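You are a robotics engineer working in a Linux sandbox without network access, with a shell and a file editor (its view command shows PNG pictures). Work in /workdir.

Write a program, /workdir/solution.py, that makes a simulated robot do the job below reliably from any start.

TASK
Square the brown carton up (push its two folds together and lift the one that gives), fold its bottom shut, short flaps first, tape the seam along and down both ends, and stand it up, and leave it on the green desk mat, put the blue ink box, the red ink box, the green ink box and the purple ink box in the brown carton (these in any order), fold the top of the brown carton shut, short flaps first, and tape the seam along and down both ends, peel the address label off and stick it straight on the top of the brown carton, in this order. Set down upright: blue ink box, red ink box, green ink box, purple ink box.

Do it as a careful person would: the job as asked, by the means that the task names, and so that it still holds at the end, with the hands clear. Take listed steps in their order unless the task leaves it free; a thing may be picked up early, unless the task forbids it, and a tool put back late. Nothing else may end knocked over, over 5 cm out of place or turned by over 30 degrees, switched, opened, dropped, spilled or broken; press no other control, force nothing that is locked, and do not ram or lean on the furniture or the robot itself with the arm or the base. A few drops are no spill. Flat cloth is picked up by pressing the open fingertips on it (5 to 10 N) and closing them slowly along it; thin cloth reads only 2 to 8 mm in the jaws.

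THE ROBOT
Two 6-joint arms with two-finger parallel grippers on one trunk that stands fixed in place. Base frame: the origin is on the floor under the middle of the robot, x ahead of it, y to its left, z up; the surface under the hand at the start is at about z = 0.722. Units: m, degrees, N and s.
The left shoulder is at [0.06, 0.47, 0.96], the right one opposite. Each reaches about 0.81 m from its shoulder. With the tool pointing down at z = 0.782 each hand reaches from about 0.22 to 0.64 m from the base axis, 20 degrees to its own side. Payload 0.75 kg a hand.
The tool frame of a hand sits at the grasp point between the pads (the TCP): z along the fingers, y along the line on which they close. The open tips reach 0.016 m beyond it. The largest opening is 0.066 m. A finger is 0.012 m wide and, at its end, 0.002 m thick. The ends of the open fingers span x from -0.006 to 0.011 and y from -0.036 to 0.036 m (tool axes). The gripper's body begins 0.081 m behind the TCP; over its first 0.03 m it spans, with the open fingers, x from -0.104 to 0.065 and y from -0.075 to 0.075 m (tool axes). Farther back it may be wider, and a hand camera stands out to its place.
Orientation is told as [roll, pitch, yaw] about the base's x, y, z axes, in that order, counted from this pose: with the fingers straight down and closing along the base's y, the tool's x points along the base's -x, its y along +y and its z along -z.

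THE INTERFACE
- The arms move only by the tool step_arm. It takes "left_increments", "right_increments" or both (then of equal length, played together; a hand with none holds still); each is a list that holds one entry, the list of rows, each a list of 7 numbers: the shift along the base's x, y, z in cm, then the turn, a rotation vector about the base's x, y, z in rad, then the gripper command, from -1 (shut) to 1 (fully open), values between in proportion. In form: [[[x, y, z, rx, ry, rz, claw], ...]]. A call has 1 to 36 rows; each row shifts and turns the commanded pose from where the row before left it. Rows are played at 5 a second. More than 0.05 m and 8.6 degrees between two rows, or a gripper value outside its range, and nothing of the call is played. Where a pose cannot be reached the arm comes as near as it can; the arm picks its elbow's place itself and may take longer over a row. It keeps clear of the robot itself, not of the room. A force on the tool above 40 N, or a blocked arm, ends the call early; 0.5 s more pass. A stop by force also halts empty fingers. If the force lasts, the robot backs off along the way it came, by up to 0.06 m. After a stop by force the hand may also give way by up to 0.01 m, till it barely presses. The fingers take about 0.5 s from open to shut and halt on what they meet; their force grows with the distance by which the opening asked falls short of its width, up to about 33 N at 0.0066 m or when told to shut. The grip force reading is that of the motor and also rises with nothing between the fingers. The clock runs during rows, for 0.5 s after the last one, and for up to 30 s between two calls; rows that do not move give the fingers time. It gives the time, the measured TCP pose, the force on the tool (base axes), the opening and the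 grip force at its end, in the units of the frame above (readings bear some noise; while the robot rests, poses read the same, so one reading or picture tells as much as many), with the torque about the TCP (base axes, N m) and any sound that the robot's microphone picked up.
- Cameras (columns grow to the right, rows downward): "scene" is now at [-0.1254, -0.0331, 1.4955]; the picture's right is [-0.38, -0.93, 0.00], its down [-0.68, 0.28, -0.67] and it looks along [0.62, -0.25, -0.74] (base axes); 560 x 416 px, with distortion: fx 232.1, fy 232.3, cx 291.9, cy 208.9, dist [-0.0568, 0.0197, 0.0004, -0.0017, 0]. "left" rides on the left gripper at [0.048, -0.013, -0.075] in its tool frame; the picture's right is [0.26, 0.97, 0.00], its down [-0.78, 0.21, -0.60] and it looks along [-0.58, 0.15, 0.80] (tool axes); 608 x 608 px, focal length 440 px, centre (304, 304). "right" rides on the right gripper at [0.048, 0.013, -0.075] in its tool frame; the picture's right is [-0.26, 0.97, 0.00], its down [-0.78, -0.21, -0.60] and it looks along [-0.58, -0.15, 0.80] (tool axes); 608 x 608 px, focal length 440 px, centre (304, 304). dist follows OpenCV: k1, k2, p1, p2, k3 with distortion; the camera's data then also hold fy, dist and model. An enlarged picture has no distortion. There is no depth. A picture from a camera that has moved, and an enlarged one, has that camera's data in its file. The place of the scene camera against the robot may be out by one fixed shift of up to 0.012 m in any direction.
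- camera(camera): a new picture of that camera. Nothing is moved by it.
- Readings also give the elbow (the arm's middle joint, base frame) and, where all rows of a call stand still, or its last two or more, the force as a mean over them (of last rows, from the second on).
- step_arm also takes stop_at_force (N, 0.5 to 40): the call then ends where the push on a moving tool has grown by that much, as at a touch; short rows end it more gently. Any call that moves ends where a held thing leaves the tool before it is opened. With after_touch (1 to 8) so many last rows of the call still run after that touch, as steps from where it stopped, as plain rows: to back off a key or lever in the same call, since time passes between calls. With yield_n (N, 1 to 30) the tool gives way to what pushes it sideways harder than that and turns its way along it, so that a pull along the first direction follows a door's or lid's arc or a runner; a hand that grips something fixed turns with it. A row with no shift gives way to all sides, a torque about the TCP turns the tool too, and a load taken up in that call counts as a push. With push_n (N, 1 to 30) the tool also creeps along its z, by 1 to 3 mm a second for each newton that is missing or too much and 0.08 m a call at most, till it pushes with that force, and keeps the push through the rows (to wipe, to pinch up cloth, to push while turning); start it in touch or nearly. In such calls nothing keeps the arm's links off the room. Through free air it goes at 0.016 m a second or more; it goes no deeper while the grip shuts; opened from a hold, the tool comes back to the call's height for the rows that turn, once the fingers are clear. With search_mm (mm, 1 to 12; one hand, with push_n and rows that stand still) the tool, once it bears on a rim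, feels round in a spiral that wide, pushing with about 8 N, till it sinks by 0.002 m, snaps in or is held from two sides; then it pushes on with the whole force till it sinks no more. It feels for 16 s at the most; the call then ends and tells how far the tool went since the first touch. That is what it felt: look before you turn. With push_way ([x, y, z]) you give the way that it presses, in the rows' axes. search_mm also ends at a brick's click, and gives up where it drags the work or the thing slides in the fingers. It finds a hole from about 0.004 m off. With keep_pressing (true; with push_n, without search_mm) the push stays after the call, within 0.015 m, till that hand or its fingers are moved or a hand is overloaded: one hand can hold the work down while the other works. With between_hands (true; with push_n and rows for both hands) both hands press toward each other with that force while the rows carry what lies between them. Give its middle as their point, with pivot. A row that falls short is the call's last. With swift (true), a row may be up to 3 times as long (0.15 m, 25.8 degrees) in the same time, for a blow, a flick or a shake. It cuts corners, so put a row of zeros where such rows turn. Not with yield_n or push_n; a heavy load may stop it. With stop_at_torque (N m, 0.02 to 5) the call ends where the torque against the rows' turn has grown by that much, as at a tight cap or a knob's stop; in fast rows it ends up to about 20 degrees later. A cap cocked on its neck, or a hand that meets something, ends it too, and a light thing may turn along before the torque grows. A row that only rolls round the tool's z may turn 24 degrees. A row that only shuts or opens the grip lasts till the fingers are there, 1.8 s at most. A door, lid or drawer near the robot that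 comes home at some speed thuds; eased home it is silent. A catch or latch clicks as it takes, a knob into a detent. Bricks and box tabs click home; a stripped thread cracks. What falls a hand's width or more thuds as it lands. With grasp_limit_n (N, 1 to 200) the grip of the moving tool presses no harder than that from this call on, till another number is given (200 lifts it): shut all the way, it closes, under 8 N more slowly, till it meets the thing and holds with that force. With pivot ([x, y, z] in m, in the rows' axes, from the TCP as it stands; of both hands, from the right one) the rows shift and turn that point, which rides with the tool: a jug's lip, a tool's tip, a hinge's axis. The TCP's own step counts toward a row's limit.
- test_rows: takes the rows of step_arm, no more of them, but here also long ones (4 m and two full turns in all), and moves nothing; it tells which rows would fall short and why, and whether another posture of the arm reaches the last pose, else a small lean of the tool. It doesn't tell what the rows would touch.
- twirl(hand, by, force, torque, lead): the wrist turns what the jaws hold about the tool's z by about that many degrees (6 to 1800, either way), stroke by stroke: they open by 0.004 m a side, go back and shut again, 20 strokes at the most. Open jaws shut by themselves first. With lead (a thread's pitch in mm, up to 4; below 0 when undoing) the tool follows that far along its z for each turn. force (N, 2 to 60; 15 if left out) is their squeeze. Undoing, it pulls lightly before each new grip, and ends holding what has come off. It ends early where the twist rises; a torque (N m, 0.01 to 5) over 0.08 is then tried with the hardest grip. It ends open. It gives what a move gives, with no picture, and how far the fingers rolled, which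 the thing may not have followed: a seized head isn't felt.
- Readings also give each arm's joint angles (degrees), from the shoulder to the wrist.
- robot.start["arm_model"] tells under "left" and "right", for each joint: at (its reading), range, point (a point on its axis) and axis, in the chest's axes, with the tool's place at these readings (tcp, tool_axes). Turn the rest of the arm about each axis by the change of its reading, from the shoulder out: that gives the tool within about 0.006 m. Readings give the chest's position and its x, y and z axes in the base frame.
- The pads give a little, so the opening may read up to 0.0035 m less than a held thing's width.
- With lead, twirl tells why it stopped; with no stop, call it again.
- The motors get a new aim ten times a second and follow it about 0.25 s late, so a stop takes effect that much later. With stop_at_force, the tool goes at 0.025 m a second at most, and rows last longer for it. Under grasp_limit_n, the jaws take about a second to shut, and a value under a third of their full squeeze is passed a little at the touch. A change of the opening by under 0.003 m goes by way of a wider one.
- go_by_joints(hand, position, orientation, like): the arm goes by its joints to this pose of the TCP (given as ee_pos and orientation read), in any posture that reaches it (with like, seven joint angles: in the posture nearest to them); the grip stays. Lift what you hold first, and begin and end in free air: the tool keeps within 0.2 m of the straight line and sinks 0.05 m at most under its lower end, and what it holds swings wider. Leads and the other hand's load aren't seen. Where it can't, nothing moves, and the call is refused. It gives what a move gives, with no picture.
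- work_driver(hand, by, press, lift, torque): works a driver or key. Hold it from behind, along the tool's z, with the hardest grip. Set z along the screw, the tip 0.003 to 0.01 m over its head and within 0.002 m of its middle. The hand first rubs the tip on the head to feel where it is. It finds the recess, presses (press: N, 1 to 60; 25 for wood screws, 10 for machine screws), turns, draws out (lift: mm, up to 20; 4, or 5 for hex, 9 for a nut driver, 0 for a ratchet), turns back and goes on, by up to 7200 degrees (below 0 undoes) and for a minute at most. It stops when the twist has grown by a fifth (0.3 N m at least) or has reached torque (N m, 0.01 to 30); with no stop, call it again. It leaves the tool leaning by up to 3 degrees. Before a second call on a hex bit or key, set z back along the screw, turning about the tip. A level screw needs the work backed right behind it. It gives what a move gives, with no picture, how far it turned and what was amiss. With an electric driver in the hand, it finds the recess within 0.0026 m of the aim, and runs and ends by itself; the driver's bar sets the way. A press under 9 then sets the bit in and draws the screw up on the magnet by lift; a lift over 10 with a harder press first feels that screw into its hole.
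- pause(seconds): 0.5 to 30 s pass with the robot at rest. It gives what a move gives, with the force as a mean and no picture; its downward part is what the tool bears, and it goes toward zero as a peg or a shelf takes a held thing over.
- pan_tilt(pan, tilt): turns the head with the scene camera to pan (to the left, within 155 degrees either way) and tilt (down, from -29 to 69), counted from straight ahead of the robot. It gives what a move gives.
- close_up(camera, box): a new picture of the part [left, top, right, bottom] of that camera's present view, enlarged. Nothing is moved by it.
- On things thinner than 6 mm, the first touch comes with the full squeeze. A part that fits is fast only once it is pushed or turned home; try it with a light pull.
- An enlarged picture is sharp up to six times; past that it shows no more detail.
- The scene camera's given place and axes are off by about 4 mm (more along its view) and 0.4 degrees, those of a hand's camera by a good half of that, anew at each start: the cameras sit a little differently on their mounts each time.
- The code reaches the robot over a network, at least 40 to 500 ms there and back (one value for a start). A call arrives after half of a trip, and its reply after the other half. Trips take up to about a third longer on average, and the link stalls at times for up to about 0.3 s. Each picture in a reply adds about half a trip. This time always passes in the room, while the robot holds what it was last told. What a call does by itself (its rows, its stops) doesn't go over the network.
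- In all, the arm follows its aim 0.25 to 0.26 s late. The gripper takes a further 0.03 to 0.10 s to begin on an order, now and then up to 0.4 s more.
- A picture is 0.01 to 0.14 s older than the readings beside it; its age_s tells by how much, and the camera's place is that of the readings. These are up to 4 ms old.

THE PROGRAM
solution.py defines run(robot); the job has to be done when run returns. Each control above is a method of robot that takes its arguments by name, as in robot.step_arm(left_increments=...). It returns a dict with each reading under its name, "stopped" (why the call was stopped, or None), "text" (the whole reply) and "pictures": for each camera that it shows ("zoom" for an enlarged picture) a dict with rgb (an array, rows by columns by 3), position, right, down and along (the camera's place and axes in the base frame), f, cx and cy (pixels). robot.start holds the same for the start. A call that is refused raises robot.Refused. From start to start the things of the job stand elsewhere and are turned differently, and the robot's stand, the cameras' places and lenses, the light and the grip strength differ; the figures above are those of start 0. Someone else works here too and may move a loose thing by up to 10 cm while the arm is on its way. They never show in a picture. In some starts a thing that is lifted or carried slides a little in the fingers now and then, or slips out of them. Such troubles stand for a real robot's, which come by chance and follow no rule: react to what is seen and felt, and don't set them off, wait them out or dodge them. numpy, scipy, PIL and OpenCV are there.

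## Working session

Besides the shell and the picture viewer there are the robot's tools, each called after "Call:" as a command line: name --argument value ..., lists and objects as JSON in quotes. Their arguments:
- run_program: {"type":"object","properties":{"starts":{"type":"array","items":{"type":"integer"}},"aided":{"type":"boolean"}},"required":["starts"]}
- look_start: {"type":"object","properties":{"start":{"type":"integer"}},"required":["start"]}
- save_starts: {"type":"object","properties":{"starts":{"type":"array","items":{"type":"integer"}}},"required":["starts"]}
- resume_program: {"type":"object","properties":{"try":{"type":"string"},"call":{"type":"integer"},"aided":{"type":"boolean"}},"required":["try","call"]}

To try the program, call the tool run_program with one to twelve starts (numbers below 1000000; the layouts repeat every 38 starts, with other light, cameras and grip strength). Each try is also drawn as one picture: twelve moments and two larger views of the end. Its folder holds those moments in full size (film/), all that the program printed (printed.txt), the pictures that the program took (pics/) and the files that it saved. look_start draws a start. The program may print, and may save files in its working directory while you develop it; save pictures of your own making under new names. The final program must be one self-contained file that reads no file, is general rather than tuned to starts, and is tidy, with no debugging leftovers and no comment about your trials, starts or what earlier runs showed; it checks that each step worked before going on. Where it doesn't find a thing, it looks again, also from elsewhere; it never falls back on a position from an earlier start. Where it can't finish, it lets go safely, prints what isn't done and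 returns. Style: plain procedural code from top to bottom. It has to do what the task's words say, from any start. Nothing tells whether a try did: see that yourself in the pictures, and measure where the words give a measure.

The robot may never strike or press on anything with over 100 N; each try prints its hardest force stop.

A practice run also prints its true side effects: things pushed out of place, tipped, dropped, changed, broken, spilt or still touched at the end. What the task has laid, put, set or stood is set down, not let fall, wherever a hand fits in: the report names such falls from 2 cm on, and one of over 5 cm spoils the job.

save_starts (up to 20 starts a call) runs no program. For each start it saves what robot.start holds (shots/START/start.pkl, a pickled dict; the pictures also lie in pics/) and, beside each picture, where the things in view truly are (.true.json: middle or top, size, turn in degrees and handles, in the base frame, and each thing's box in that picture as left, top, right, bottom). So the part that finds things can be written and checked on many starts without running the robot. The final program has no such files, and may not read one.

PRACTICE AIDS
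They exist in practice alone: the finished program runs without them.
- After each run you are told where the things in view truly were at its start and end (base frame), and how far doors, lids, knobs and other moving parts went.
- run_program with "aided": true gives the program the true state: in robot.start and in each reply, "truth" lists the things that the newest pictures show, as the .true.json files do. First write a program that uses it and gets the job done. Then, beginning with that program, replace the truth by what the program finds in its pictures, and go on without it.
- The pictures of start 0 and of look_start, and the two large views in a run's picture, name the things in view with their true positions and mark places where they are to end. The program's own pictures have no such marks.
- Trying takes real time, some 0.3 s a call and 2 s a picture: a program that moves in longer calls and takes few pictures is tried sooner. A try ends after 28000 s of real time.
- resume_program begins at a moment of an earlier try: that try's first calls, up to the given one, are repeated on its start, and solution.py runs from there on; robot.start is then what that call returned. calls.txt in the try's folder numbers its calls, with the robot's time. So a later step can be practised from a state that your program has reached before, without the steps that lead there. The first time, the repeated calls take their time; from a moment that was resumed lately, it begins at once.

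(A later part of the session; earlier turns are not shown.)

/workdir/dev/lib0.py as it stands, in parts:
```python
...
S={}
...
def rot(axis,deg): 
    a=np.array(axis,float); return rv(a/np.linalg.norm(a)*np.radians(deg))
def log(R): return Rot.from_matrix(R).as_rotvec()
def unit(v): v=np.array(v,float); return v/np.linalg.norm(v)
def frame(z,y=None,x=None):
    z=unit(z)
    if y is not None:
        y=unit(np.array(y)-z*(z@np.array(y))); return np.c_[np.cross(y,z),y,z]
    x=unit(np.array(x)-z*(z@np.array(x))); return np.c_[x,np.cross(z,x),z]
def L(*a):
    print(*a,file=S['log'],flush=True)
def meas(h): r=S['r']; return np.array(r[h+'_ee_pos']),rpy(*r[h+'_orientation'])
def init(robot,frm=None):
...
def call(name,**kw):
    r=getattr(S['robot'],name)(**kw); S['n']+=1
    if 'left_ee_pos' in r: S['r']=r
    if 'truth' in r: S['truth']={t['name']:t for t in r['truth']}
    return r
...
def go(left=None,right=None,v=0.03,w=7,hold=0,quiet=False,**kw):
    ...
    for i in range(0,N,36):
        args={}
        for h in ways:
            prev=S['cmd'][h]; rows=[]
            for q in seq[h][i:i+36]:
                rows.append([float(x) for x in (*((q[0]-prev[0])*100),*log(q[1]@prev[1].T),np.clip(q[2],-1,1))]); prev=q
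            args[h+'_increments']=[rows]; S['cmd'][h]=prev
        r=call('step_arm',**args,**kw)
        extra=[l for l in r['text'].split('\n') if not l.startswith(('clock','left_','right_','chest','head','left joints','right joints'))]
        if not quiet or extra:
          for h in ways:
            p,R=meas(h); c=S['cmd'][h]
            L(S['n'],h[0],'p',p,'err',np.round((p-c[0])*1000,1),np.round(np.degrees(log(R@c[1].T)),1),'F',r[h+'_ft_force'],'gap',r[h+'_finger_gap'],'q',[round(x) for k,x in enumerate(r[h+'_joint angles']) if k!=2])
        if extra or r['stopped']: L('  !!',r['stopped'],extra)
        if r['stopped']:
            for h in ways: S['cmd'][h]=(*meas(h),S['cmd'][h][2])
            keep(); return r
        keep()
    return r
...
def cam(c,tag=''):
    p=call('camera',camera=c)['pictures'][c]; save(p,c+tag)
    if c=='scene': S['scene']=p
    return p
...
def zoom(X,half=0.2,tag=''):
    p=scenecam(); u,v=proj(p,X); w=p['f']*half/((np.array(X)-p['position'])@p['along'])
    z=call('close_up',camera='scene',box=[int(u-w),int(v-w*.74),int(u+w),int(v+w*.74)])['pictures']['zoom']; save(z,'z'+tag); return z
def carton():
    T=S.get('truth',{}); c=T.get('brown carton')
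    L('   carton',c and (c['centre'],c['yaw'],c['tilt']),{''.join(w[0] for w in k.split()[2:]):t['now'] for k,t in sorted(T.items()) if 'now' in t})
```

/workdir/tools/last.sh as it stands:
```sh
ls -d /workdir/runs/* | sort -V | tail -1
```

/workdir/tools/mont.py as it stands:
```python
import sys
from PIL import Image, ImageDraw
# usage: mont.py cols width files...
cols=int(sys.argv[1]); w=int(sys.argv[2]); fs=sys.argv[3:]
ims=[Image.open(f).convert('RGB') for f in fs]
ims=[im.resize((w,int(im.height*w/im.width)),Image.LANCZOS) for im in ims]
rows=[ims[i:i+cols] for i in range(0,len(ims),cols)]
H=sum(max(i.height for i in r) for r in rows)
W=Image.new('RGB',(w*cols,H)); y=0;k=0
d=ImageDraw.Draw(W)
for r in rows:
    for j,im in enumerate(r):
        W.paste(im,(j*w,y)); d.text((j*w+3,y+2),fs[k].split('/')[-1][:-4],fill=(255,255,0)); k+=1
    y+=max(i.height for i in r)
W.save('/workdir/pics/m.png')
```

View /workdir/pics/m.png

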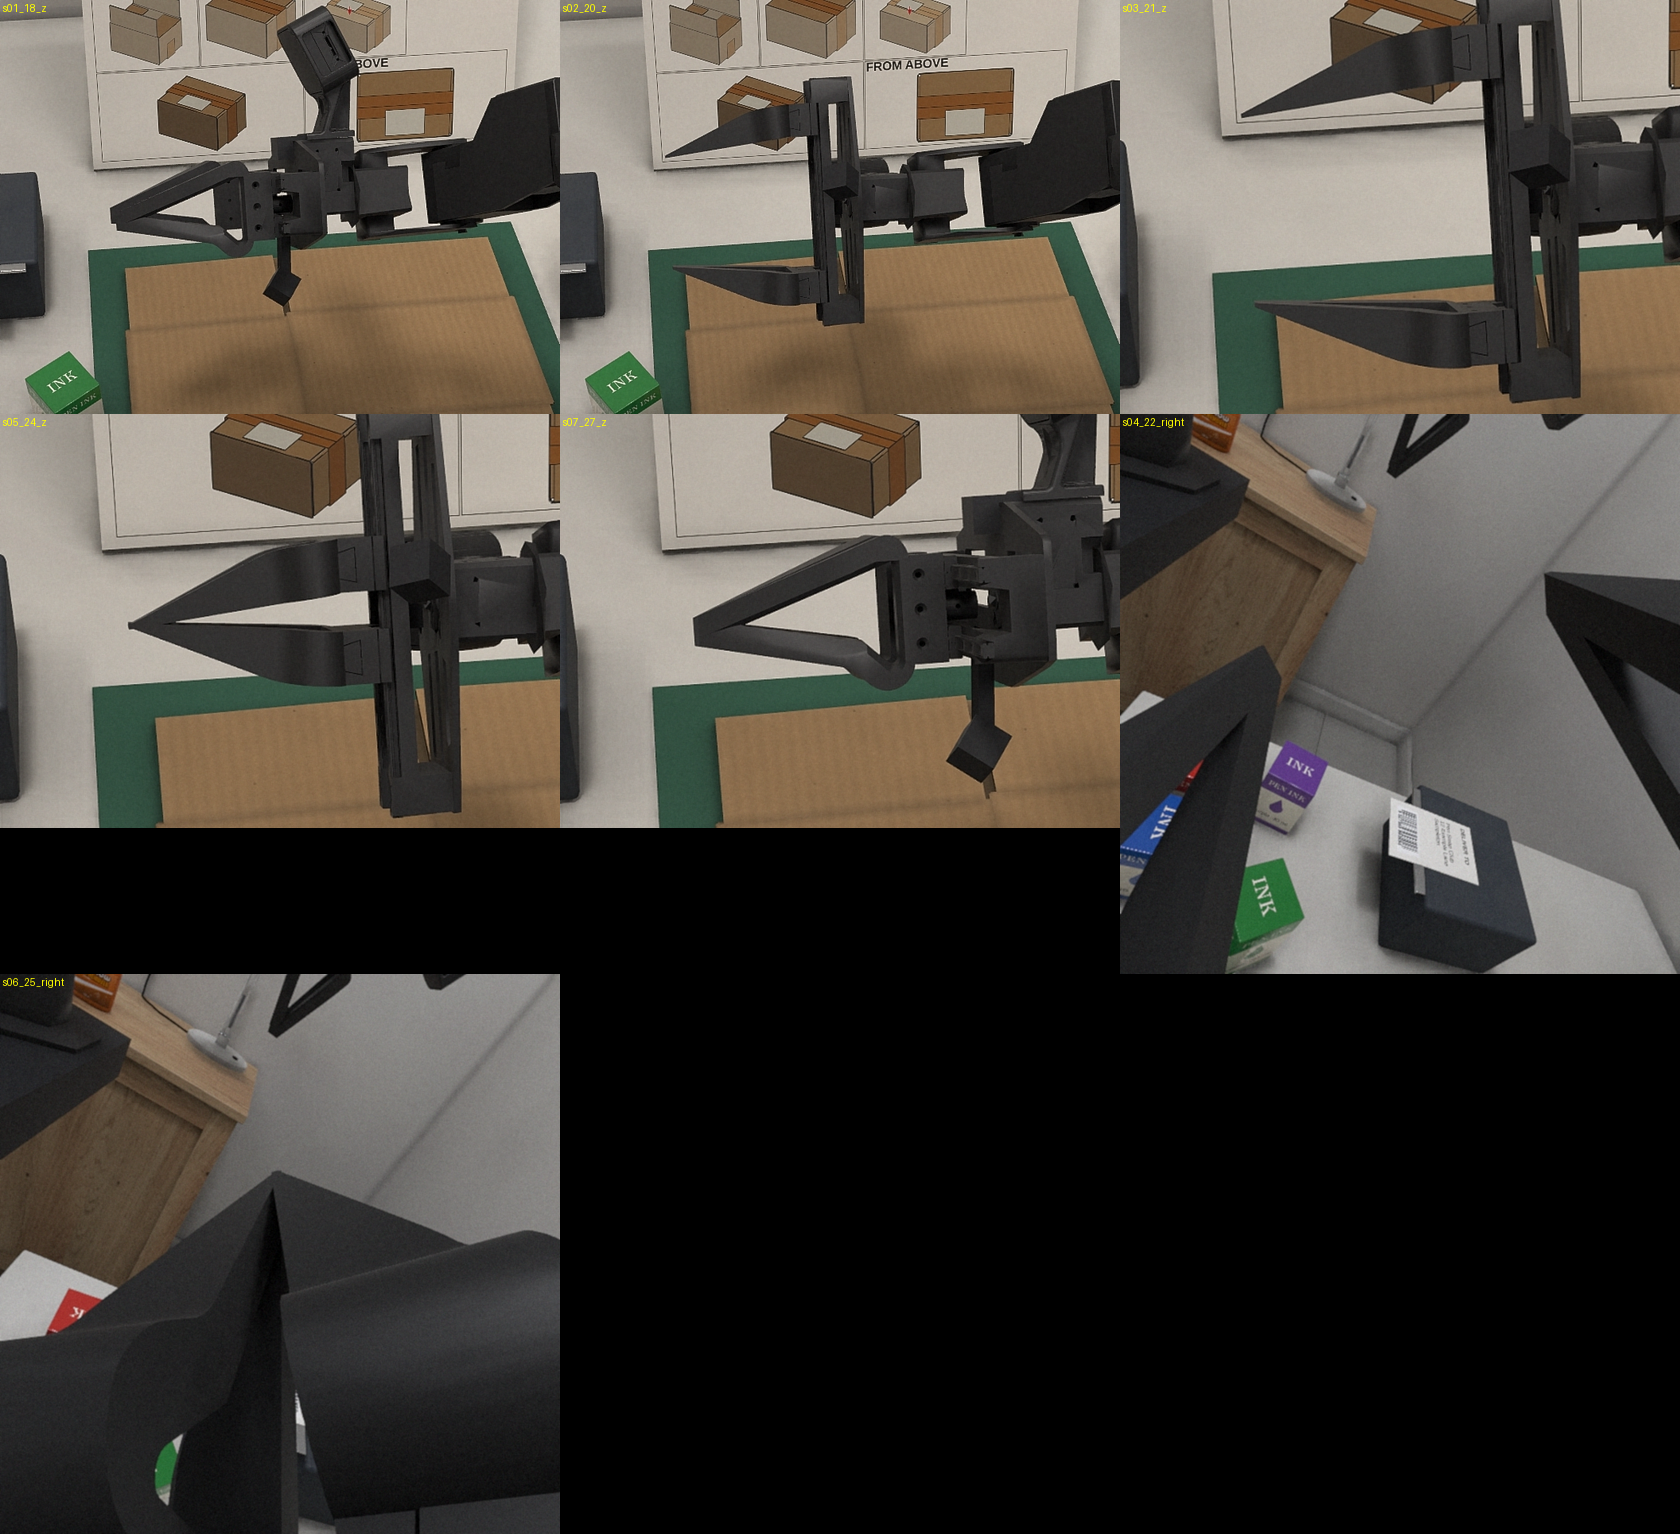

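```bash
cd /workdir
cat > solution.py <<'E'
import sys; sys.path.insert(0,'/workdir/dev')
from lib0 import *
def run(robot):
    init(robot)
    call('pan_tilt',pan=-10,tilt=52)
    T={t['name']:t for t in robot.start['truth']}
    c=T['brown carton']; a=np.radians(c['yaw']); u=np.array([np.cos(a),np.sin(a),0]); Z=np.array([0,0,1.]); w=np.cross(Z,u)
    O=np.array(c['centre']); O[2]=0.722
    A=O-0.1*u; B=O+0.1*u; C=B+0.14*u
    RL=frame(u*np.cos(np.radians(42))-Z*np.sin(np.radians(42)),x=-Z)
    RR=frame(-Z,x=-u)
    def tip(p,R): return (p-0.016*R[:,2],R)
    go(left=tip(A-0.025*u+0.12*Z,RL),right=tip(C+0.025*u+0.12*Z,RR))
    go(left=tip(A-0.025*u+0.02*Z,RL),right=tip(C+0.025*u+0.02*Z,RR))
    zoom(B,0.3)
    for z in (0.012,0.008,0.004,0.0,-0.004):
        go(left=tip(A-0.025*u+(z+0.005)*Z,RL),right=tip(C+0.025*u+z*Z,RR))
    go(left=tip(A-0.025*u+0.005*Z,RL),right=tip(C+0.025*u+0.0*Z,RR))
    cam('left');cam('right')
    for d in (0.012,0.006,0.002,-0.002):
        go(left=tip(A-d*u+0.005*Z,RL),right=tip(C+d*u+0.0*Z,RR))
        zoom(B,0.3); carton()
    cam('left');cam('right')
E
cat > tools/v.sh <<'E'
D=$(sh /workdir/tools/last.sh); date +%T; echo $D; tail -c 1500 $D/printed.txt; cat $D/log.txt; python3 /workdir/tools/mont.py ${1:-3} ${2:-480} $D/s*${3:-}.png
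E
```

```text
(no output)
```

Call:
run_program --starts '[20]' --aided true

```text
start 20: the program ran to its end; ended at 16 s after 22 calls; force stops 0; side effects: ink carton left is still touched; ink carton back is still touched; picture: runs/006_start20/film.png
truly, at the start (base frame, m): brown carton middle [0.415, -0.135, 0.724], turned -91.0 degrees; green desk mat top [0.47, -0.14, 0.722], turned -90.0 degrees; blue ink box middle [0.368, 0.08, 0.752], turned -18.0 degrees; brown carton inside top [0.366, -0.134, 0.795], turned -91.0 degrees; red ink box middle [0.355, 0.149, 0.751], turned -1.0 degrees; green ink box middle [0.445, 0.112, 0.751], turned -93.0 degrees; purple ink box middle [0.465, 0.204, 0.751], turned -164.0 degrees; address label middle [0.583, 0.143, 0.795], turned -93.0 degrees; brown carton left wall middle [0.416, -0.105, 0.73], turned to 2.0 degrees (shut 90.0, open 0.0); brown carton left bottom flap middle [0.329, -0.103, 0.73], turned to 0.0 degrees (shut 90.0, open 0.0); brown carton front bottom flap middle [0.324, -0.133, 0.724], turned to 0.0 degrees (shut 90.0, open 0.0); brown carton left top flap middle [0.504, -0.107, 0.73], turned to 0.0 degrees (shut 90.0, open 0.0); brown carton back wall middle [0.412, -0.275, 0.733], turned to 178.0 degrees (shut 90.0, open 0.0); brown carton front top flap middle [0.507, -0.137, 0.724], turned to 0.0 degrees (shut 90.0, open 0.0); brown carton back bottom flap middle [0.321, -0.273, 0.733], turned to 0.0 degrees (shut 90.0, open 0.0); brown carton back top flap middle [0.503, -0.277, 0.733], turned to 0.0 degrees (shut 90.0, open 0.0)
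truly, at the end (base frame, m): brown carton middle [0.416, -0.127, 0.724], turned -91.0 degrees; green desk mat top [0.47, -0.14, 0.722], turned -90.0 degrees; blue ink box middle [0.362, 0.081, 0.742], turned 1.0 degrees; brown carton inside top [0.366, -0.126, 0.795], turned -91.0 degrees; red ink box middle [0.355, 0.149, 0.751], turned -1.0 degrees; green ink box middle [0.445, 0.112, 0.751], turned -93.0 degrees; purple ink box middle [0.465, 0.204, 0.751], turned -164.0 degrees; address label middle [0.583, 0.143, 0.795], turned -93.0 degrees; brown carton left wall middle [0.416, -0.097, 0.73], turned to 2.0 degrees (shut 90.0, open 0.0); brown carton back wall middle [0.413, -0.267, 0.733], turned to 178.0 degrees (shut 90.0, open 0.0); brown carton left top flap middle [0.504, -0.099, 0.73], turned to 0.0 degrees (shut 90.0, open 0.0); brown carton right bottom flap middle [0.325, -0.295, 0.726], turned to -0.0 degrees (shut 90.0, open 0.0); brown carton left bottom flap middle [0.329, -0.095, 0.73], turned to 0.0 degrees (shut 90.0, open 0.0); brown carton back bottom flap middle [0.321, -0.265, 0.733], turned to 0.0 degrees (shut 90.0, open 0.0); brown carton front top flap middle [0.507, -0.129, 0.724], turned to 0.0 degrees (shut 90.0, open 0.0); brown carton back top flap middle [0.504, -0.269, 0.733], turned to 0.0 degrees (shut 90.0, open 0.0)
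truly, parts that move: brown carton left wall turns from 90 (shut) to 0 (open) degrees: 2 at the start, 2 to 2 on the way, 2 at the end; brown carton left bottom flap turns from 90 (shut) to 0 (open) degrees: 0 at the start, 0 to 0 on the way, 0 at the end; brown carton front bottom flap turns from 90 (shut) to 0 (open) degrees: 0 at the start, 0 to 0 on the way, 0 at the end; brown carton left top flap turns from 90 (shut) to 0 (open) degrees: 0 at the start, 0 to 0 on the way, 0 at the end; brown carton back wall turns from 90 (shut) to 0 (open) degrees: 178 at the start, 178 to 178 on the way, 178 at the end; brown carton front top flap turns from 90 (shut) to 0 (open) degrees: 0 at the start, 0 to 0 on the way, 0 at the end; brown carton back bottom flap turns from 90 (shut) to 0 (open) degrees: 0 at the start, 0 to 0 on the way, 0 at the end; brown carton back top flap turns from 90 (shut) to 0 (open) degrees: 0 at the start, 0 to 0 on the way, 0 at the end
```

```bash
sh /workdir/tools/v.sh 3 440
```

```text
02:15:32
/workdir/runs/006_start20
2 l p [0.414  0.0024 0.8514] err [-3.4  0.5 -1.3] [ 0.1  1.3 -0.5] F [-6.9, 5.4, 2.7] gap 0.066 q [42, 39, 86, 64, 40, -95]
2 r p [ 0.4078 -0.3987  0.8615] err [-2.6  1.3  3.5] [-1.1  0.2  0.6] F [4.4, 0.5, 0.9] gap 0.066 q [12, 11, 116, -1, 53, 103]
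3 l p [ 0.4107 -0.0101  0.7742] err [ -6.7 -12.   21.5] [-2.3  3.5  1.2] F [-5.1, 1.1, 19.7] gap 0.066 q [42, 50, 84, 78, 37, -109]
3 r p [ 0.4091 -0.399   0.7659] err [-1.3  1.   7.9] [-0.8 -0.5  0.3] F [1.5, -0.1, 3.4] gap 0.066 q [12, 24, 120, -2, 36, 104]
5 l p [ 0.4114 -0.013   0.7741] err [ -6.  -14.9  24.4] [-2.6  3.5  1.3] F [-5.6, 0.7, 21.9] gap 0.066 q [42, 50, 83, 79, 37, -109]
5 r p [ 0.4083 -0.3995  0.7571] err [-2.1  0.5  7.1] [-0.8 -0.4  0.2] F [0.0, 0.4, 2.1] gap 0.066 q [12, 26, 120, -2, 34, 104]
6 l p [ 0.4117 -0.0142  0.7738] err [ -5.7 -16.1  28.1] [-2.9  3.8  1.7] F [-4.5, 0.5, 22.9] gap 0.066 q [43, 50, 83, 79, 37, -109]
6 r p [ 0.4076 -0.3995  0.7527] err [-2.8  0.5  6.7] [-0.9 -0.3  0.2] F [-1.5, -0.5, 3.8] gap 0.066 q [12, 26, 120, -2, 34, 104]
7 l p [ 0.413  -0.0165  0.7737] err [ -4.4 -18.4  32. ] [-3.3  4.   2. ] F [-4.0, -1.3, 24.4] gap 0.066 q [43, 51, 83, 80, 37, -109]
7 r p [ 0.4074 -0.3996  0.7486] err [-3.   0.4  6.6] [-0.9 -0.2  0.1] F [-0.5, -0.6, 2.4] gap 0.066 q [12, 27, 120, -2, 33, 104]
8 l p [ 0.4133 -0.0177  0.7739] err [ -4.1 -19.6  36.2] [-3.7  4.   2.2] F [-5.3, -0.3, 25.9] gap 0.066 q [43, 51, 83, 80, 37, -109]
8 r p [ 0.4067 -0.3998  0.7442] err [-3.7  0.2  6.2] [-0.9 -0.1  0.1] F [-2.7, 0.5, 3.3] gap 0.066 q [12, 28, 120, -2, 32, 104]
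9 l p [ 0.4106 -0.0225  0.7723] err [ -6.8 -24.4  38.6] [-3.9  4.3  2. ] F [-6.6, -2.2, 28.9] gap 0.066 q [43, 51, 82, 81, 37, -109]
9 r p [ 0.4058 -0.4001  0.7399] err [-4.6 -0.1  5.9] [-1.   0.1 -0. ] F [-3.6, -0.9, 2.8] gap 0.066 q [12, 29, 120, -2, 32, 104]
10 l p [ 0.4079 -0.0238  0.7714] err [ -9.5 -25.7  33.7] [-3.9  4.3  1.8] F [-1.2, -7.7, 22.1] gap 0.066 q [43, 51, 82, 81, 37, -109]
10 r p [ 0.4053 -0.4002  0.7398] err [-5.1 -0.2  1.8] [-1.   0.2 -0. ] F [-0.3, -0.4, -2.2] gap 0.066 q [12, 29, 120, -2, 32, 104]
13 l p [ 0.4056 -0.0326  0.7686] err [-11.6 -21.5  30.9] [-3.4  2.9  0.3] F [-5.9, -2.1, 21.3] gap 0.066 q [44, 52, 80, 80, 37, -109]
13 r p [ 0.4049 -0.3877  0.7408] err [-5.7 -0.7  2.8] [-1.   0.2 -0. ] F [-3.2, -1.7, -0.4] gap 0.066 q [14, 29, 119, -2, 33, 106]
   carton ([0.415, -0.135, 0.724], -91.0, 0) {'bbf': 0.0, 'btf': 0.0, 'bw': 178.0, 'fbf': 0.0, 'lbf': 0.0, 'ltf': 0.0, 'lw': 2.0, 'rbf': -0.0}
15 l p [ 0.4127 -0.0188  0.7408] err [-4.4 -1.7  3.1] [-0.7  1.4 -0.7] F [-2.1, 1.2, 4.8] gap 0.066 q [43, 55, 79, 77, 36, -110]
15 r p [ 0.4068 -0.3828  0.7423] err [-3.9 -1.8  4.3] [-1.   0.  -0.2] F [-4.6, -2.3, 0.4] gap 0.066 q [15, 29, 119, -2, 33, 107]
   carton ([0.415, -0.133, 0.724], -91.0, 0) {'bbf': 0.0, 'btf': 0.0, 'bw': 178.0, 'lbf': 0.0, 'ltf': 0.0, 'lw': 2.0, 'rbf': -0.0}
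17 l p [ 0.4132 -0.019   0.7406] err [-3.8  2.1  2.9] [-0.5  1.5 -0.6] F [-8.1, 7.2, 8.4] gap 0.066 q [43, 55, 79, 76, 36, -110]
17 r p [ 0.4072 -0.3792  0.7428] err [-3.6 -2.2  4.8] [-1.  -0.2 -0.2] F [-4.9, -2.2, 1.9] gap 0.066 q [15, 29, 118, -2, 33, 108]
   carton ([0.415, -0.13, 0.724], -91.0, 0) {'bbf': 0.0, 'btf': 0.0, 'bw': 178.0, 'ftf': 0.0, 'lbf': 0.0, 'ltf': 0.0, 'lw': 2.0, 'rbf': -0.0}
19 l p [ 0.4162 -0.0214  0.7404] err [-0.7  3.7  2.7] [-0.4  1.5 -0.3] F [-6.2, 7.4, 5.9] gap 0.066 q [43, 56, 78, 76, 36, -108]
19 r p [ 0.4077 -0.3761  0.7436] err [-3.1 -3.1  5.6] [-1.  -0.2 -0.2] F [-6.2, -3.0, 3.7] gap 0.066 q [16, 29, 118, -2, 33, 108]
   carton ([0.416, -0.127, 0.724], -91.0, 0) {'bbf': 0.0, 'btf': 0.0, 'bw': 178.0, 'ftf': 0.0, 'lbf': 0.0, 'ltf': 0.0, 'lw': 2.0, 'rbf': -0.0}
```

View /workdir/pics/m.png

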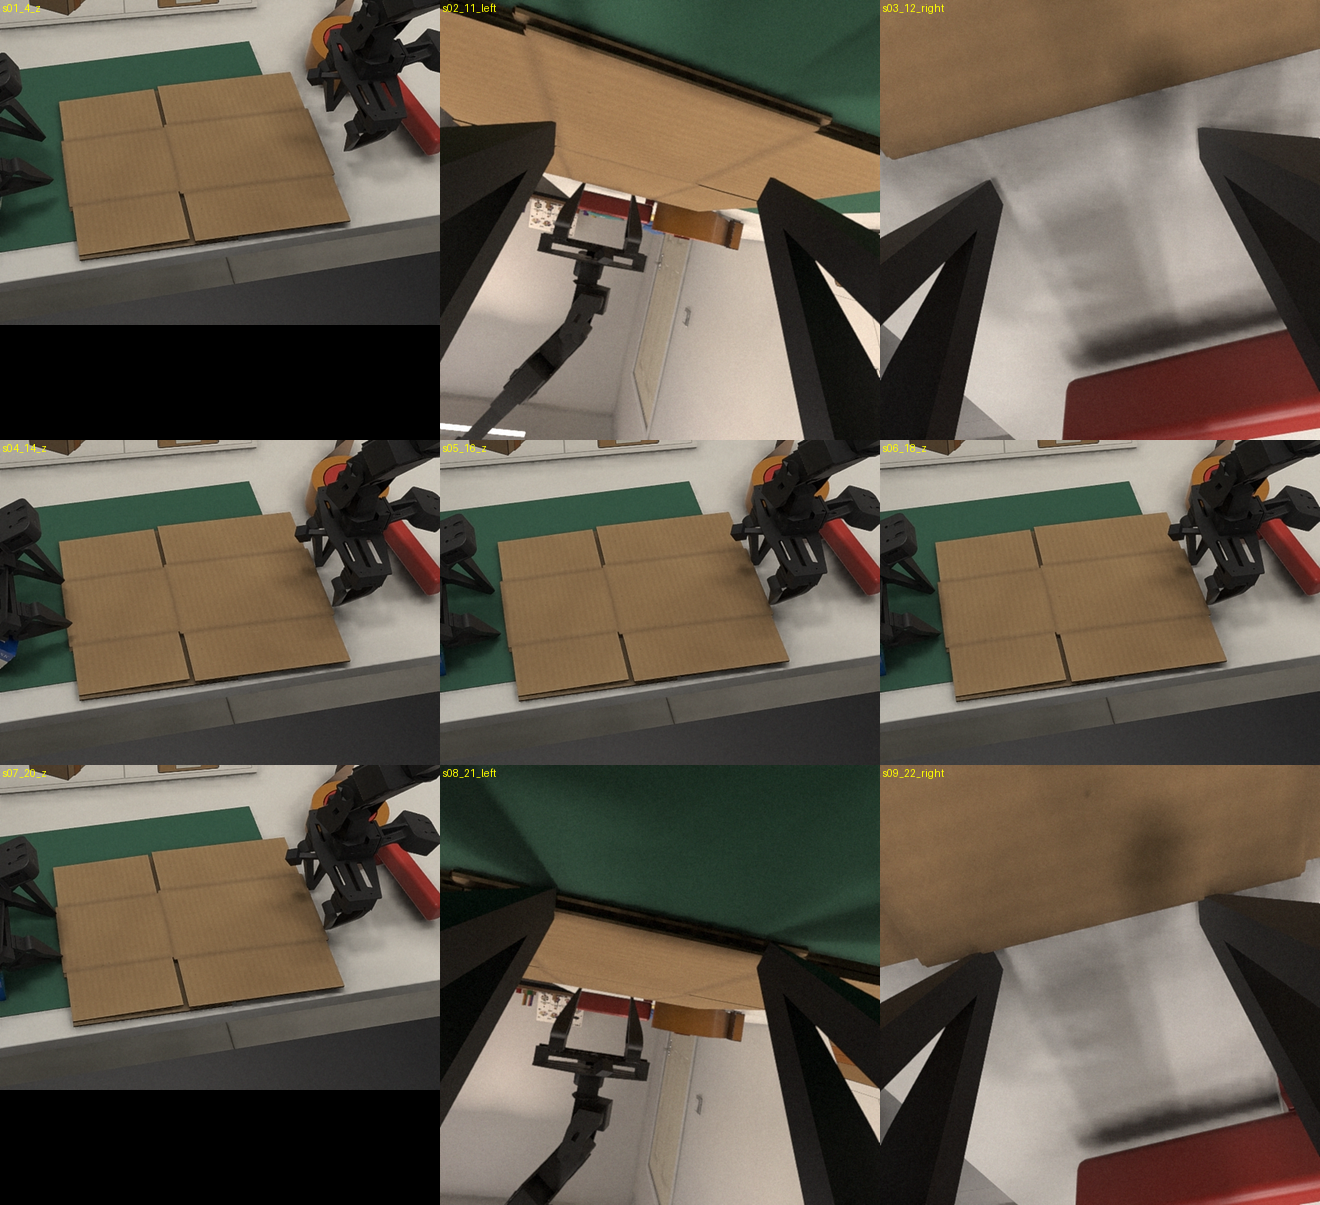

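```bash
cd /workdir; cat > solution.py <<'E'
import sys; sys.path.insert(0,'/workdir/dev')
from lib0 import *
def run(robot):
    init(robot,('006_start20',22))
    a=np.radians(-91); u=np.array([np.cos(a),np.sin(a),0]); Z=np.array([0,0,1.]); w=np.cross(Z,u)
    O=np.array([0.416,-0.127,0.722])
    A=O-0.1*u; B=O+0.1*u; C=B+0.14*u
    p0,R0_,_=S['cmd']['right']
    for th,sq in ((0,0.008),(3,0.008),(8,0.008),(15,0.008),(30,0.008),(50,0.008),(70,0.008),(90,0.008)):
        t=np.radians(th); c=B+0.14*(u*np.cos(t)+Z*np.sin(t))
        R=rot(w,-th*0.2)@R0_
        go(right=(p0+c-C+sq*unit(A-c),R0_),v=0.01)
        zoom(B+0.05*Z,0.3); carton()
    go(right=(S['cmd']['right'][0]+0.03*u,),v=0.004); zoom(B+0.05*Z,0.3); carton()
    go(right=(S['cmd']['right'][0]+0.05*u,),v=0.004); zoom(B+0.05*Z,0.3); carton()
    go(right=(S['cmd']['right'][0]+0.05*u+0.03*Z,),v=0.004); zoom(B+0.05*Z,0.3); carton()
    call('pause',seconds=20); zoom(B+0.05*Z,0.3); carton()
E
```

```text
(no output)
```

Call:
resume_program --try "006_start20" --call 22 --aided true

```text
start 20: the program ran to its end; ended at 59 s after 24 calls; force stops 0; side effects: none; picture: runs/007_start20/film.png
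truly, at the start (base frame, m): brown carton middle [0.415, -0.135, 0.724], turned -91.0 degrees; green desk mat top [0.47, -0.14, 0.722], turned -90.0 degrees; blue ink box middle [0.368, 0.08, 0.752], turned -18.0 degrees; brown carton inside top [0.366, -0.134, 0.795], turned -91.0 degrees; red ink box middle [0.355, 0.149, 0.751], turned -1.0 degrees; green ink box middle [0.445, 0.112, 0.751], turned -93.0 degrees; purple ink box middle [0.465, 0.204, 0.751], turned -164.0 degrees; address label middle [0.583, 0.143, 0.795], turned -93.0 degrees; brown carton left wall middle [0.416, -0.105, 0.73], turned to 2.0 degrees (shut 90.0, open 0.0); brown carton left bottom flap middle [0.329, -0.103, 0.73], turned to 0.0 degrees (shut 90.0, open 0.0); brown carton front bottom flap middle [0.324, -0.133, 0.724], turned to 0.0 degrees (shut 90.0, open 0.0); brown carton left top flap middle [0.504, -0.107, 0.73], turned to 0.0 degrees (shut 90.0, open 0.0); brown carton back wall middle [0.412, -0.275, 0.733], turned to 178.0 degrees (shut 90.0, open 0.0); brown carton front top flap middle [0.507, -0.137, 0.724], turned to 0.0 degrees (shut 90.0, open 0.0); brown carton back bottom flap middle [0.321, -0.273, 0.733], turned to 0.0 degrees (shut 90.0, open 0.0); brown carton back top flap middle [0.503, -0.277, 0.733], turned to 0.0 degrees (shut 90.0, open 0.0)
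truly, at the end (base frame, m): brown carton middle [0.428, -0.121, 0.724], turned -89.0 degrees; green desk mat top [0.47, -0.14, 0.722], turned -90.0 degrees; blue ink box middle [0.362, 0.081, 0.742], turned 2.0 degrees; brown carton inside top [0.378, -0.122, 0.796], turned -89.0 degrees; red ink box middle [0.355, 0.149, 0.751], turned -1.0 degrees; green ink box middle [0.447, 0.113, 0.751], turned -91.0 degrees; purple ink box middle [0.465, 0.204, 0.751], turned -164.0 degrees; address label middle [0.583, 0.143, 0.795], turned -93.0 degrees; brown carton left wall middle [0.427, -0.091, 0.73], turned to 2.0 degrees (shut 90.0, open 0.0); brown carton left top flap middle [0.515, -0.088, 0.73], turned to 0.1 degrees (shut 90.0, open 0.0); brown carton left bottom flap middle [0.34, -0.093, 0.73], turned to 0.1 degrees (shut 90.0, open 0.0); brown carton front top flap middle [0.519, -0.119, 0.724], turned to -0.1 degrees (shut 90.0, open 0.0); brown carton front bottom flap middle [0.337, -0.123, 0.724], turned to -0.0 degrees (shut 90.0, open 0.0); brown carton back wall middle [0.431, -0.261, 0.733], turned to 178.0 degrees (shut 90.0, open 0.0); brown carton right bottom flap middle [0.345, -0.293, 0.726], turned to -0.1 degrees (shut 90.0, open 0.0); brown carton back bottom flap middle [0.34, -0.263, 0.732], turned to 0.2 degrees (shut 90.0, open 0.0)
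truly, parts that move: brown carton left wall turns from 90 (shut) to 0 (open) degrees: 2 at the start, 2 to 2.3 on the way, 2 at the end; brown carton left bottom flap turns from 90 (shut) to 0 (open) degrees: 0 at the start, 0 to 0.1 on the way, 0.1 at the end; brown carton front bottom flap turns from 90 (shut) to 0 (open) degrees: 0 at the start, 0 to 0 on the way, -0 at the end; brown carton left top flap turns from 90 (shut) to 0 (open) degrees: 0 at the start, 0 to 0.1 on the way, 0.1 at the end; brown carton back wall turns from 90 (shut) to 0 (open) degrees: 178 at the start, 177.7 to 178 on the way, 178 at the end; brown carton front top flap turns from 90 (shut) to 0 (open) degrees: 0 at the start, -0.1 to 0 on the way, -0.1 at the end; brown carton back bottom flap turns from 90 (shut) to 0 (open) degrees: 0 at the start, 0 to 0.2 on the way, 0.2 at the end; brown carton back top flap turns from 90 (shut) to 0 (open) degrees: 0 at the start, 0 to 0.2 on the way, 0.2 at the end
```

```bash
sh /workdir/tools/v.sh 4 340
```

```text
02:19:27
/workdir/runs/007_start20
23 r p [ 0.4079 -0.3762  0.7432] err [ -3.1 -11.2   5.2] [-1.3  0.  -0.2] F [-6.6, -6.7, 4.8] gap 0.066 q [16, 29, 118, -2, 34, 109]
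   carton ([0.416, -0.127, 0.724], -91.0, 0) {'bbf': 0.0, 'btf': 0.0, 'bw': 178.0, 'ftf': 0.0, 'lbf': 0.0, 'ltf': 0.0, 'lw': 2.0, 'rbf': -0.0}
25 r p [ 0.4053 -0.3764  0.7437] err [ -5.7 -11.6  -1.5] [-1.6  0.8 -0.8] F [0.0, -4.0, -5.1] gap 0.066 q [16, 29, 118, -2, 35, 109]
   carton ([0.415, -0.127, 0.724], -92.0, 0) {'bbf': 0.0, 'btf': 0.0, 'bw': 178.0, 'ftf': 0.0, 'lbf': 0.0, 'ltf': 0.0, 'lw': 2.0, 'rbf': -0.0}
27 r p [ 0.4046 -0.3763  0.7533] err [ -6.4 -12.7  -3.7] [-1.8  1.2 -1. ] F [0.2, -4.9, -6.8] gap 0.066 q [16, 27, 118, -2, 37, 110]
   carton ([0.415, -0.128, 0.726], -92.0, 2) {'bbf': 0.0, 'btf': 0.0, 'bw': 178.0, 'ftf': 0.0, 'lbf': 0.0, 'ltf': 0.0, 'lw': 2.0, 'rbf': -0.0}
29 r p [ 0.4043 -0.375   0.7694] err [ -6.8 -14.8  -4. ] [-1.9  1.4 -1.1] F [0.1, -6.4, -5.8] gap 0.066 q [16, 25, 118, -2, 39, 110]
   carton ([0.415, -0.128, 0.731], -92.0, 4) {'bbf': 0.0, 'btf': 0.0, 'bw': 178.0, 'ftf': 0.0, 'lbf': 0.0, 'ltf': 0.0, 'lw': 2.0, 'rbf': -0.0}
31 r p [ 0.4078 -0.3708  0.8025] err [ -3.5 -24.4  -3.8] [-2.4  1.4 -0.7] F [-0.2, -11.8, -2.7] gap 0.066 q [17, 21, 116, -3, 46, 110]
   carton ([0.416, -0.127, 0.741], -91.0, 10) {'bbf': 0.0, 'btf': 0.0, 'bw': 178.0, 'ftf': 0.0, 'lbf': 0.0, 'ltf': 0.0, 'lw': 2.0, 'rbf': -0.0}
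33 r p [ 0.4171 -0.3598  0.838 ] err [  5.2 -44.3  -4.5] [-3.6  1.3 -0. ] F [-1.1, -19.6, 0.3] gap 0.066 q [19, 18, 111, -4, 53, 112]
   carton ([0.42, -0.122, 0.751], -90.0, 16) {'bbf': 0.0, 'bw': 177.9, 'fbf': 0.0, 'ftf': 0.0, 'lbf': 0.0, 'ltf': 0.0, 'lw': 2.1, 'rbf': -0.0}
35 r p [ 0.4284 -0.3495  0.857 ] err [ 15.8 -75.7  -8.8] [-4.9  0.7  0.5] F [2.5, 2.2, 0.2] gap 0.066 q [20, 18, 107, -5, 58, 114]
  !! stopped in row 5 (right hand): the arm was blocked (hand on something outside); the commanded pose is now the measured one ['stops so far: 1', 'stopped in row 5 (right hand): the arm was blocked (hand on something outside); the commanded pose is now the measured one']
   carton ([0.428, -0.121, 0.724], -89.0, 0) {'bbf': 0.2, 'btf': 0.2, 'bw': 178.0, 'fbf': -0.0, 'ftf': -0.1, 'lbf': 0.1, 'ltf': 0.1, 'lw': 2.0}
37 r p [ 0.4104 -0.2293  0.8728] err [-3.  -2.9 -0.6] [-0.1  0.1 -0. ] F [-6.1, -4.2, 0.1] gap 0.066 q [34, 21, 98, 0, 61, 125]
  !! None ['stops so far: 1']
   carton ([0.428, -0.121, 0.724], -89.0, 0) {'bbf': 0.2, 'bw': 178.0, 'fbf': -0.0, 'ftf': -0.1, 'lbf': 0.1, 'ltf': 0.1, 'lw': 2.0, 'rbf': -0.1}
39 r p [ 0.4114 -0.2569  0.866 ] err [-1.5 -0.5 -7.4] [-0.5  1.  -0.1] F [7.5, 4.9, -2.6] gap 0.066 q [31, 20, 101, 0, 60, 122]
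  !! None ['stops so far: 1']
   carton ([0.428, -0.121, 0.724], -89.0, 0) {'bbf': 0.2, 'bw': 178.0, 'fbf': -0.0, 'ftf': -0.1, 'lbf': 0.1, 'ltf': 0.1, 'lw': 2.0, 'rbf': -0.1}
41 r p [ 0.41   -0.3054  0.8673] err [-2.   1.  -6.1] [-0.3  1.  -0. ] F [6.7, 4.1, -2.9] gap 0.066 q [25, 16, 107, 0, 58, 116]
  !! None ['stops so far: 1']
   carton ([0.428, -0.121, 0.724], -89.0, 0) {'bbf': 0.2, 'bw': 178.0, 'fbf': -0.0, 'ftf': -0.1, 'lbf': 0.1, 'ltf': 0.1, 'lw': 2.0, 'rbf': -0.1}
43 r p [ 0.4102 -0.355   0.8984] err [-0.9  1.4 -5. ] [ 0.   0.7 -0. ] F [6.7, 2.8, -2.8] gap 0.066 q [18, 10, 110, 0, 61, 109]
  !! None ['stops so far: 1']
   carton ([0.428, -0.121, 0.724], -89.0, 0) {'bbf': 0.2, 'bw': 178.0, 'fbf': -0.0, 'ftf': -0.1, 'lbf': 0.1, 'ltf': 0.1, 'lw': 2.0, 'rbf': -0.1}
   carton ([0.428, -0.121, 0.724], -89.0, 0) {'bbf': 0.2, 'bw': 178.0, 'fbf': -0.0, 'ftf': -0.1, 'lbf': 0.1, 'ltf': 0.1, 'lw': 2.0, 'rbf': -0.1}
```

View /workdir/pics/m.png

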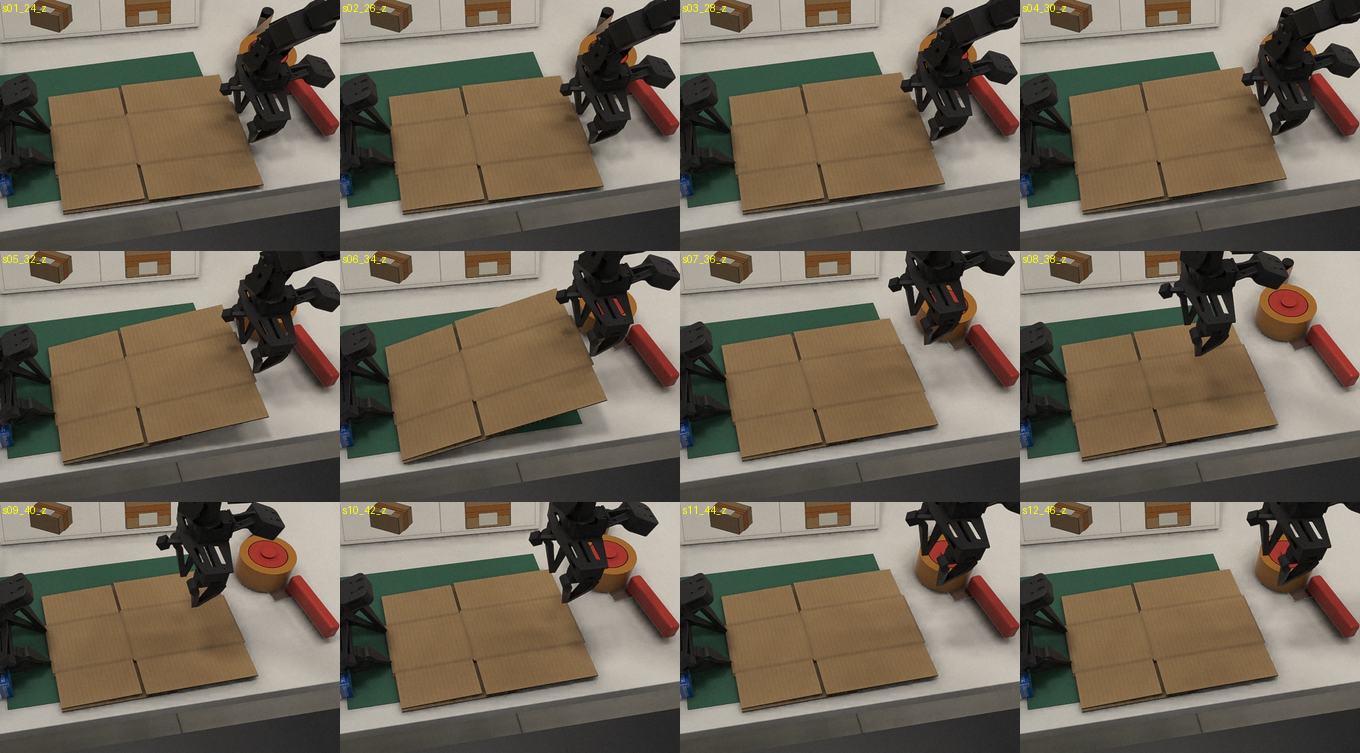

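```bash
cd /workdir; sed -i "s/'left joints','right joints'))\]/'left joints','right joints','stop'))]/" dev/lib0.py; python3 - <<'E'
s=open('/workdir/dev/lib0.py').read()
s=s.replace("""L(S['n'],h[0],'p',p,'err',np.round((p-c[0])*1000,1),np.round(np.degrees(log(R@c[1].T)),1),'F',r[h+'_ft_force'],'gap',r[h+'_finger_gap'],'q',[round(x) for k,x in enumerate(r[h+'_joint angles']) if k!=2])""","""L(S['n'],h[0],'p',I(p*1000),'e',I((p-c[0])*1000),'|',I(np.degrees(log(R@c[1].T))),'F',I(r[h+'_ft_force']),'g',round(r[h+'_finger_gap']*1000,1))""")
s=s.replace("def meas(h)","def I(v): return ' '.join(str(int(round(x))) for x in v)\ndef meas(h)")
s=s[:s.index("def carton")]+'''def carton():
    T=S.get('truth',{}); c=T.get('brown carton'); i=T.get('brown carton inside')
    L('   C',c and (I(np.array(c['centre'])*1000),int(c['yaw']),c['tilt']),' '.join(''.join(w[0] for w in k.split()[2:])+str(round(t['now'],1 if 'wall' in k else None)) for k,t in sorted(T.items()) if 'now' in t and abs(t['now'])>0.5))
'''
open('/workdir/dev/lib0.py','w').write(s)
E
cat > solution.py <<'E'
import sys; sys.path.insert(0,'/workdir/dev')
from lib0 import *
def run(robot):
    init(robot,('006_start20',22))
    a=np.radians(-91); u=np.array([np.cos(a),np.sin(a),0]); Z=np.array([0,0,1.]); w=np.cross(Z,u)
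    O=np.array([0.416,-0.127,0.722])
    A=O-0.1*u; B=O+0.1*u; C=B+0.14*u
    p0,R0_,_=S['cmd']['right']; pl=S['cmd']['left'][0]
    for sq in (0.02,0.04,0.05,0.06,0.07,0.08):
        r=go(right=(p0-sq*u+0.02*Z-0.15*sq*w,R0_),left=(pl+0.25*sq*u-0.2*sq*w,),v=0.005,hold=10)
        zoom(B+0.05*Z,0.3); carton()
        if r['stopped'] or S['truth']['brown carton left wall']['now']>8: break
E
```

```text
(no output)
```

Call:
resume_program --try "006_start20" --call 22 --aided true

```text
start 20: the program ran to its end; ended at 29 s after 8 calls; force stops 0; side effects: none; picture: runs/008_start20/film.png
truly, at the start (base frame, m): brown carton middle [0.415, -0.135, 0.724], turned -91.0 degrees; green desk mat top [0.47, -0.14, 0.722], turned -90.0 degrees; blue ink box middle [0.368, 0.08, 0.752], turned -18.0 degrees; brown carton inside top [0.366, -0.134, 0.795], turned -91.0 degrees; red ink box middle [0.355, 0.149, 0.751], turned -1.0 degrees; green ink box middle [0.445, 0.112, 0.751], turned -93.0 degrees; purple ink box middle [0.465, 0.204, 0.751], turned -164.0 degrees; address label middle [0.583, 0.143, 0.795], turned -93.0 degrees; brown carton left wall middle [0.416, -0.105, 0.73], turned to 2.0 degrees (shut 90.0, open 0.0); brown carton left bottom flap middle [0.329, -0.103, 0.73], turned to 0.0 degrees (shut 90.0, open 0.0); brown carton front bottom flap middle [0.324, -0.133, 0.724], turned to 0.0 degrees (shut 90.0, open 0.0); brown carton left top flap middle [0.504, -0.107, 0.73], turned to 0.0 degrees (shut 90.0, open 0.0); brown carton back wall middle [0.412, -0.275, 0.733], turned to 178.0 degrees (shut 90.0, open 0.0); brown carton front top flap middle [0.507, -0.137, 0.724], turned to 0.0 degrees (shut 90.0,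 open 0.0); brown carton back bottom flap middle [0.321, -0.273, 0.733], turned to 0.0 degrees (shut 90.0, open 0.0); brown carton back top flap middle [0.503, -0.277, 0.733], turned to 0.0 degrees (shut 90.0, open 0.0)
truly, at the end (base frame, m): brown carton middle [0.418, -0.127, 0.728], turned -91.0 degrees; green desk mat top [0.47, -0.14, 0.722], turned -90.0 degrees; blue ink box middle [0.362, 0.081, 0.742], turned 1.0 degrees; brown carton inside top [0.369, -0.123, 0.799], turned -91.0 degrees; red ink box middle [0.355, 0.149, 0.751], turned -1.0 degrees; green ink box middle [0.445, 0.112, 0.751], turned -93.0 degrees; purple ink box middle [0.465, 0.204, 0.751], turned -164.0 degrees; address label middle [0.583, 0.143, 0.795], turned -93.0 degrees; brown carton left wall middle [0.419, -0.097, 0.733], turned to 2.0 degrees (shut 90.0, open 0.0); brown carton back wall middle [0.415, -0.267, 0.742], turned to 178.0 degrees (shut 90.0, open 0.0); brown carton left top flap middle [0.506, -0.099, 0.733], turned to 0.0 degrees (shut 90.0, open 0.0); brown carton right bottom flap middle [0.327, -0.295, 0.737], turned to -0.0 degrees (shut 90.0, open 0.0); brown carton left bottom flap middle [0.331, -0.095, 0.733], turned to 0.0 degrees (shut 90.0, open 0.0); brown carton back bottom flap middle [0.324, -0.265, 0.742], turned to 0.0 degrees (shut 90.0, open 0.0); brown carton front top flap middle [0.51, -0.129, 0.728], turned to 0.0 degrees (shut 90.0, open 0.0); brown carton back top flap middle [0.507, -0.269, 0.742], turned to 0.0 degrees (shut 90.0, open 0.0)
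truly, parts that move: brown carton left wall turns from 90 (shut) to 0 (open) degrees: 2 at the start, 2 to 2 on the way, 2 at the end; brown carton left bottom flap turns from 90 (shut) to 0 (open) degrees: 0 at the start, 0 to 0 on the way, 0 at the end; brown carton front bottom flap turns from 90 (shut) to 0 (open) degrees: 0 at the start, 0 to 0 on the way, 0 at the end; brown carton left top flap turns from 90 (shut) to 0 (open) degrees: 0 at the start, 0 to 0 on the way, 0 at the end; brown carton back wall turns from 90 (shut) to 0 (open) degrees: 178 at the start, 178 to 178 on the way, 178 at the end; brown carton front top flap turns from 90 (shut) to 0 (open) degrees: 0 at the start, 0 to 0 on the way, 0 at the end; brown carton back bottom flap turns from 90 (shut) to 0 (open) degrees: 0 at the start, 0 to 0 on the way, 0 at the end; brown carton back top flap turns from 90 (shut) to 0 (open) degrees: 0 at the start, 0 to 0 on the way, 0 at the end
```

```bash
sh /workdir/tools/v.sh 4 340
```

```text
02:21:05
/workdir/runs/008_start20
23 l p 417 -22 740 e 4 8 3 | 0 1 0 F -9 15 13 g 66.0
23 r p 405 -376 754 e -4 -23 -4 | -2 1 -1 F 0 -11 -5 g 66.0
   C ('415 -128 727', -92, 2) bw178.0 lw2.0
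25 l p 418 -22 740 e 9 13 2 | 0 2 0 F -11 22 17 g 66.0
25 r p 407 -376 756 e 1 -43 -2 | -3 1 -1 F -4 -22 0 g 66.0
   C ('416 -128 727', -92, 2) bw178.0 lw2.0
27 l p 418 -21 740 e 12 16 2 | 0 1 0 F -9 23 19 g 66.0
27 r p 409 -376 758 e 4 -53 0 | -3 1 -1 F -4 -28 1 g 66.0
   C ('417 -127 728', -91, 2) bw178.0 lw2.0
29 l p 419 -22 740 e 14 18 3 | 0 2 0 F -1 1 3 g 66.0
29 r p 410 -376 758 e 7 -63 0 | -3 1 -1 F 3 0 0 g 66.0
  !! stopped in row 4 (right hand): the arm was blocked (hand on something outside); the commanded pose is now the measured one []
   C ('418 -127 728', -91, 2) bw178.0 lw2.0
```

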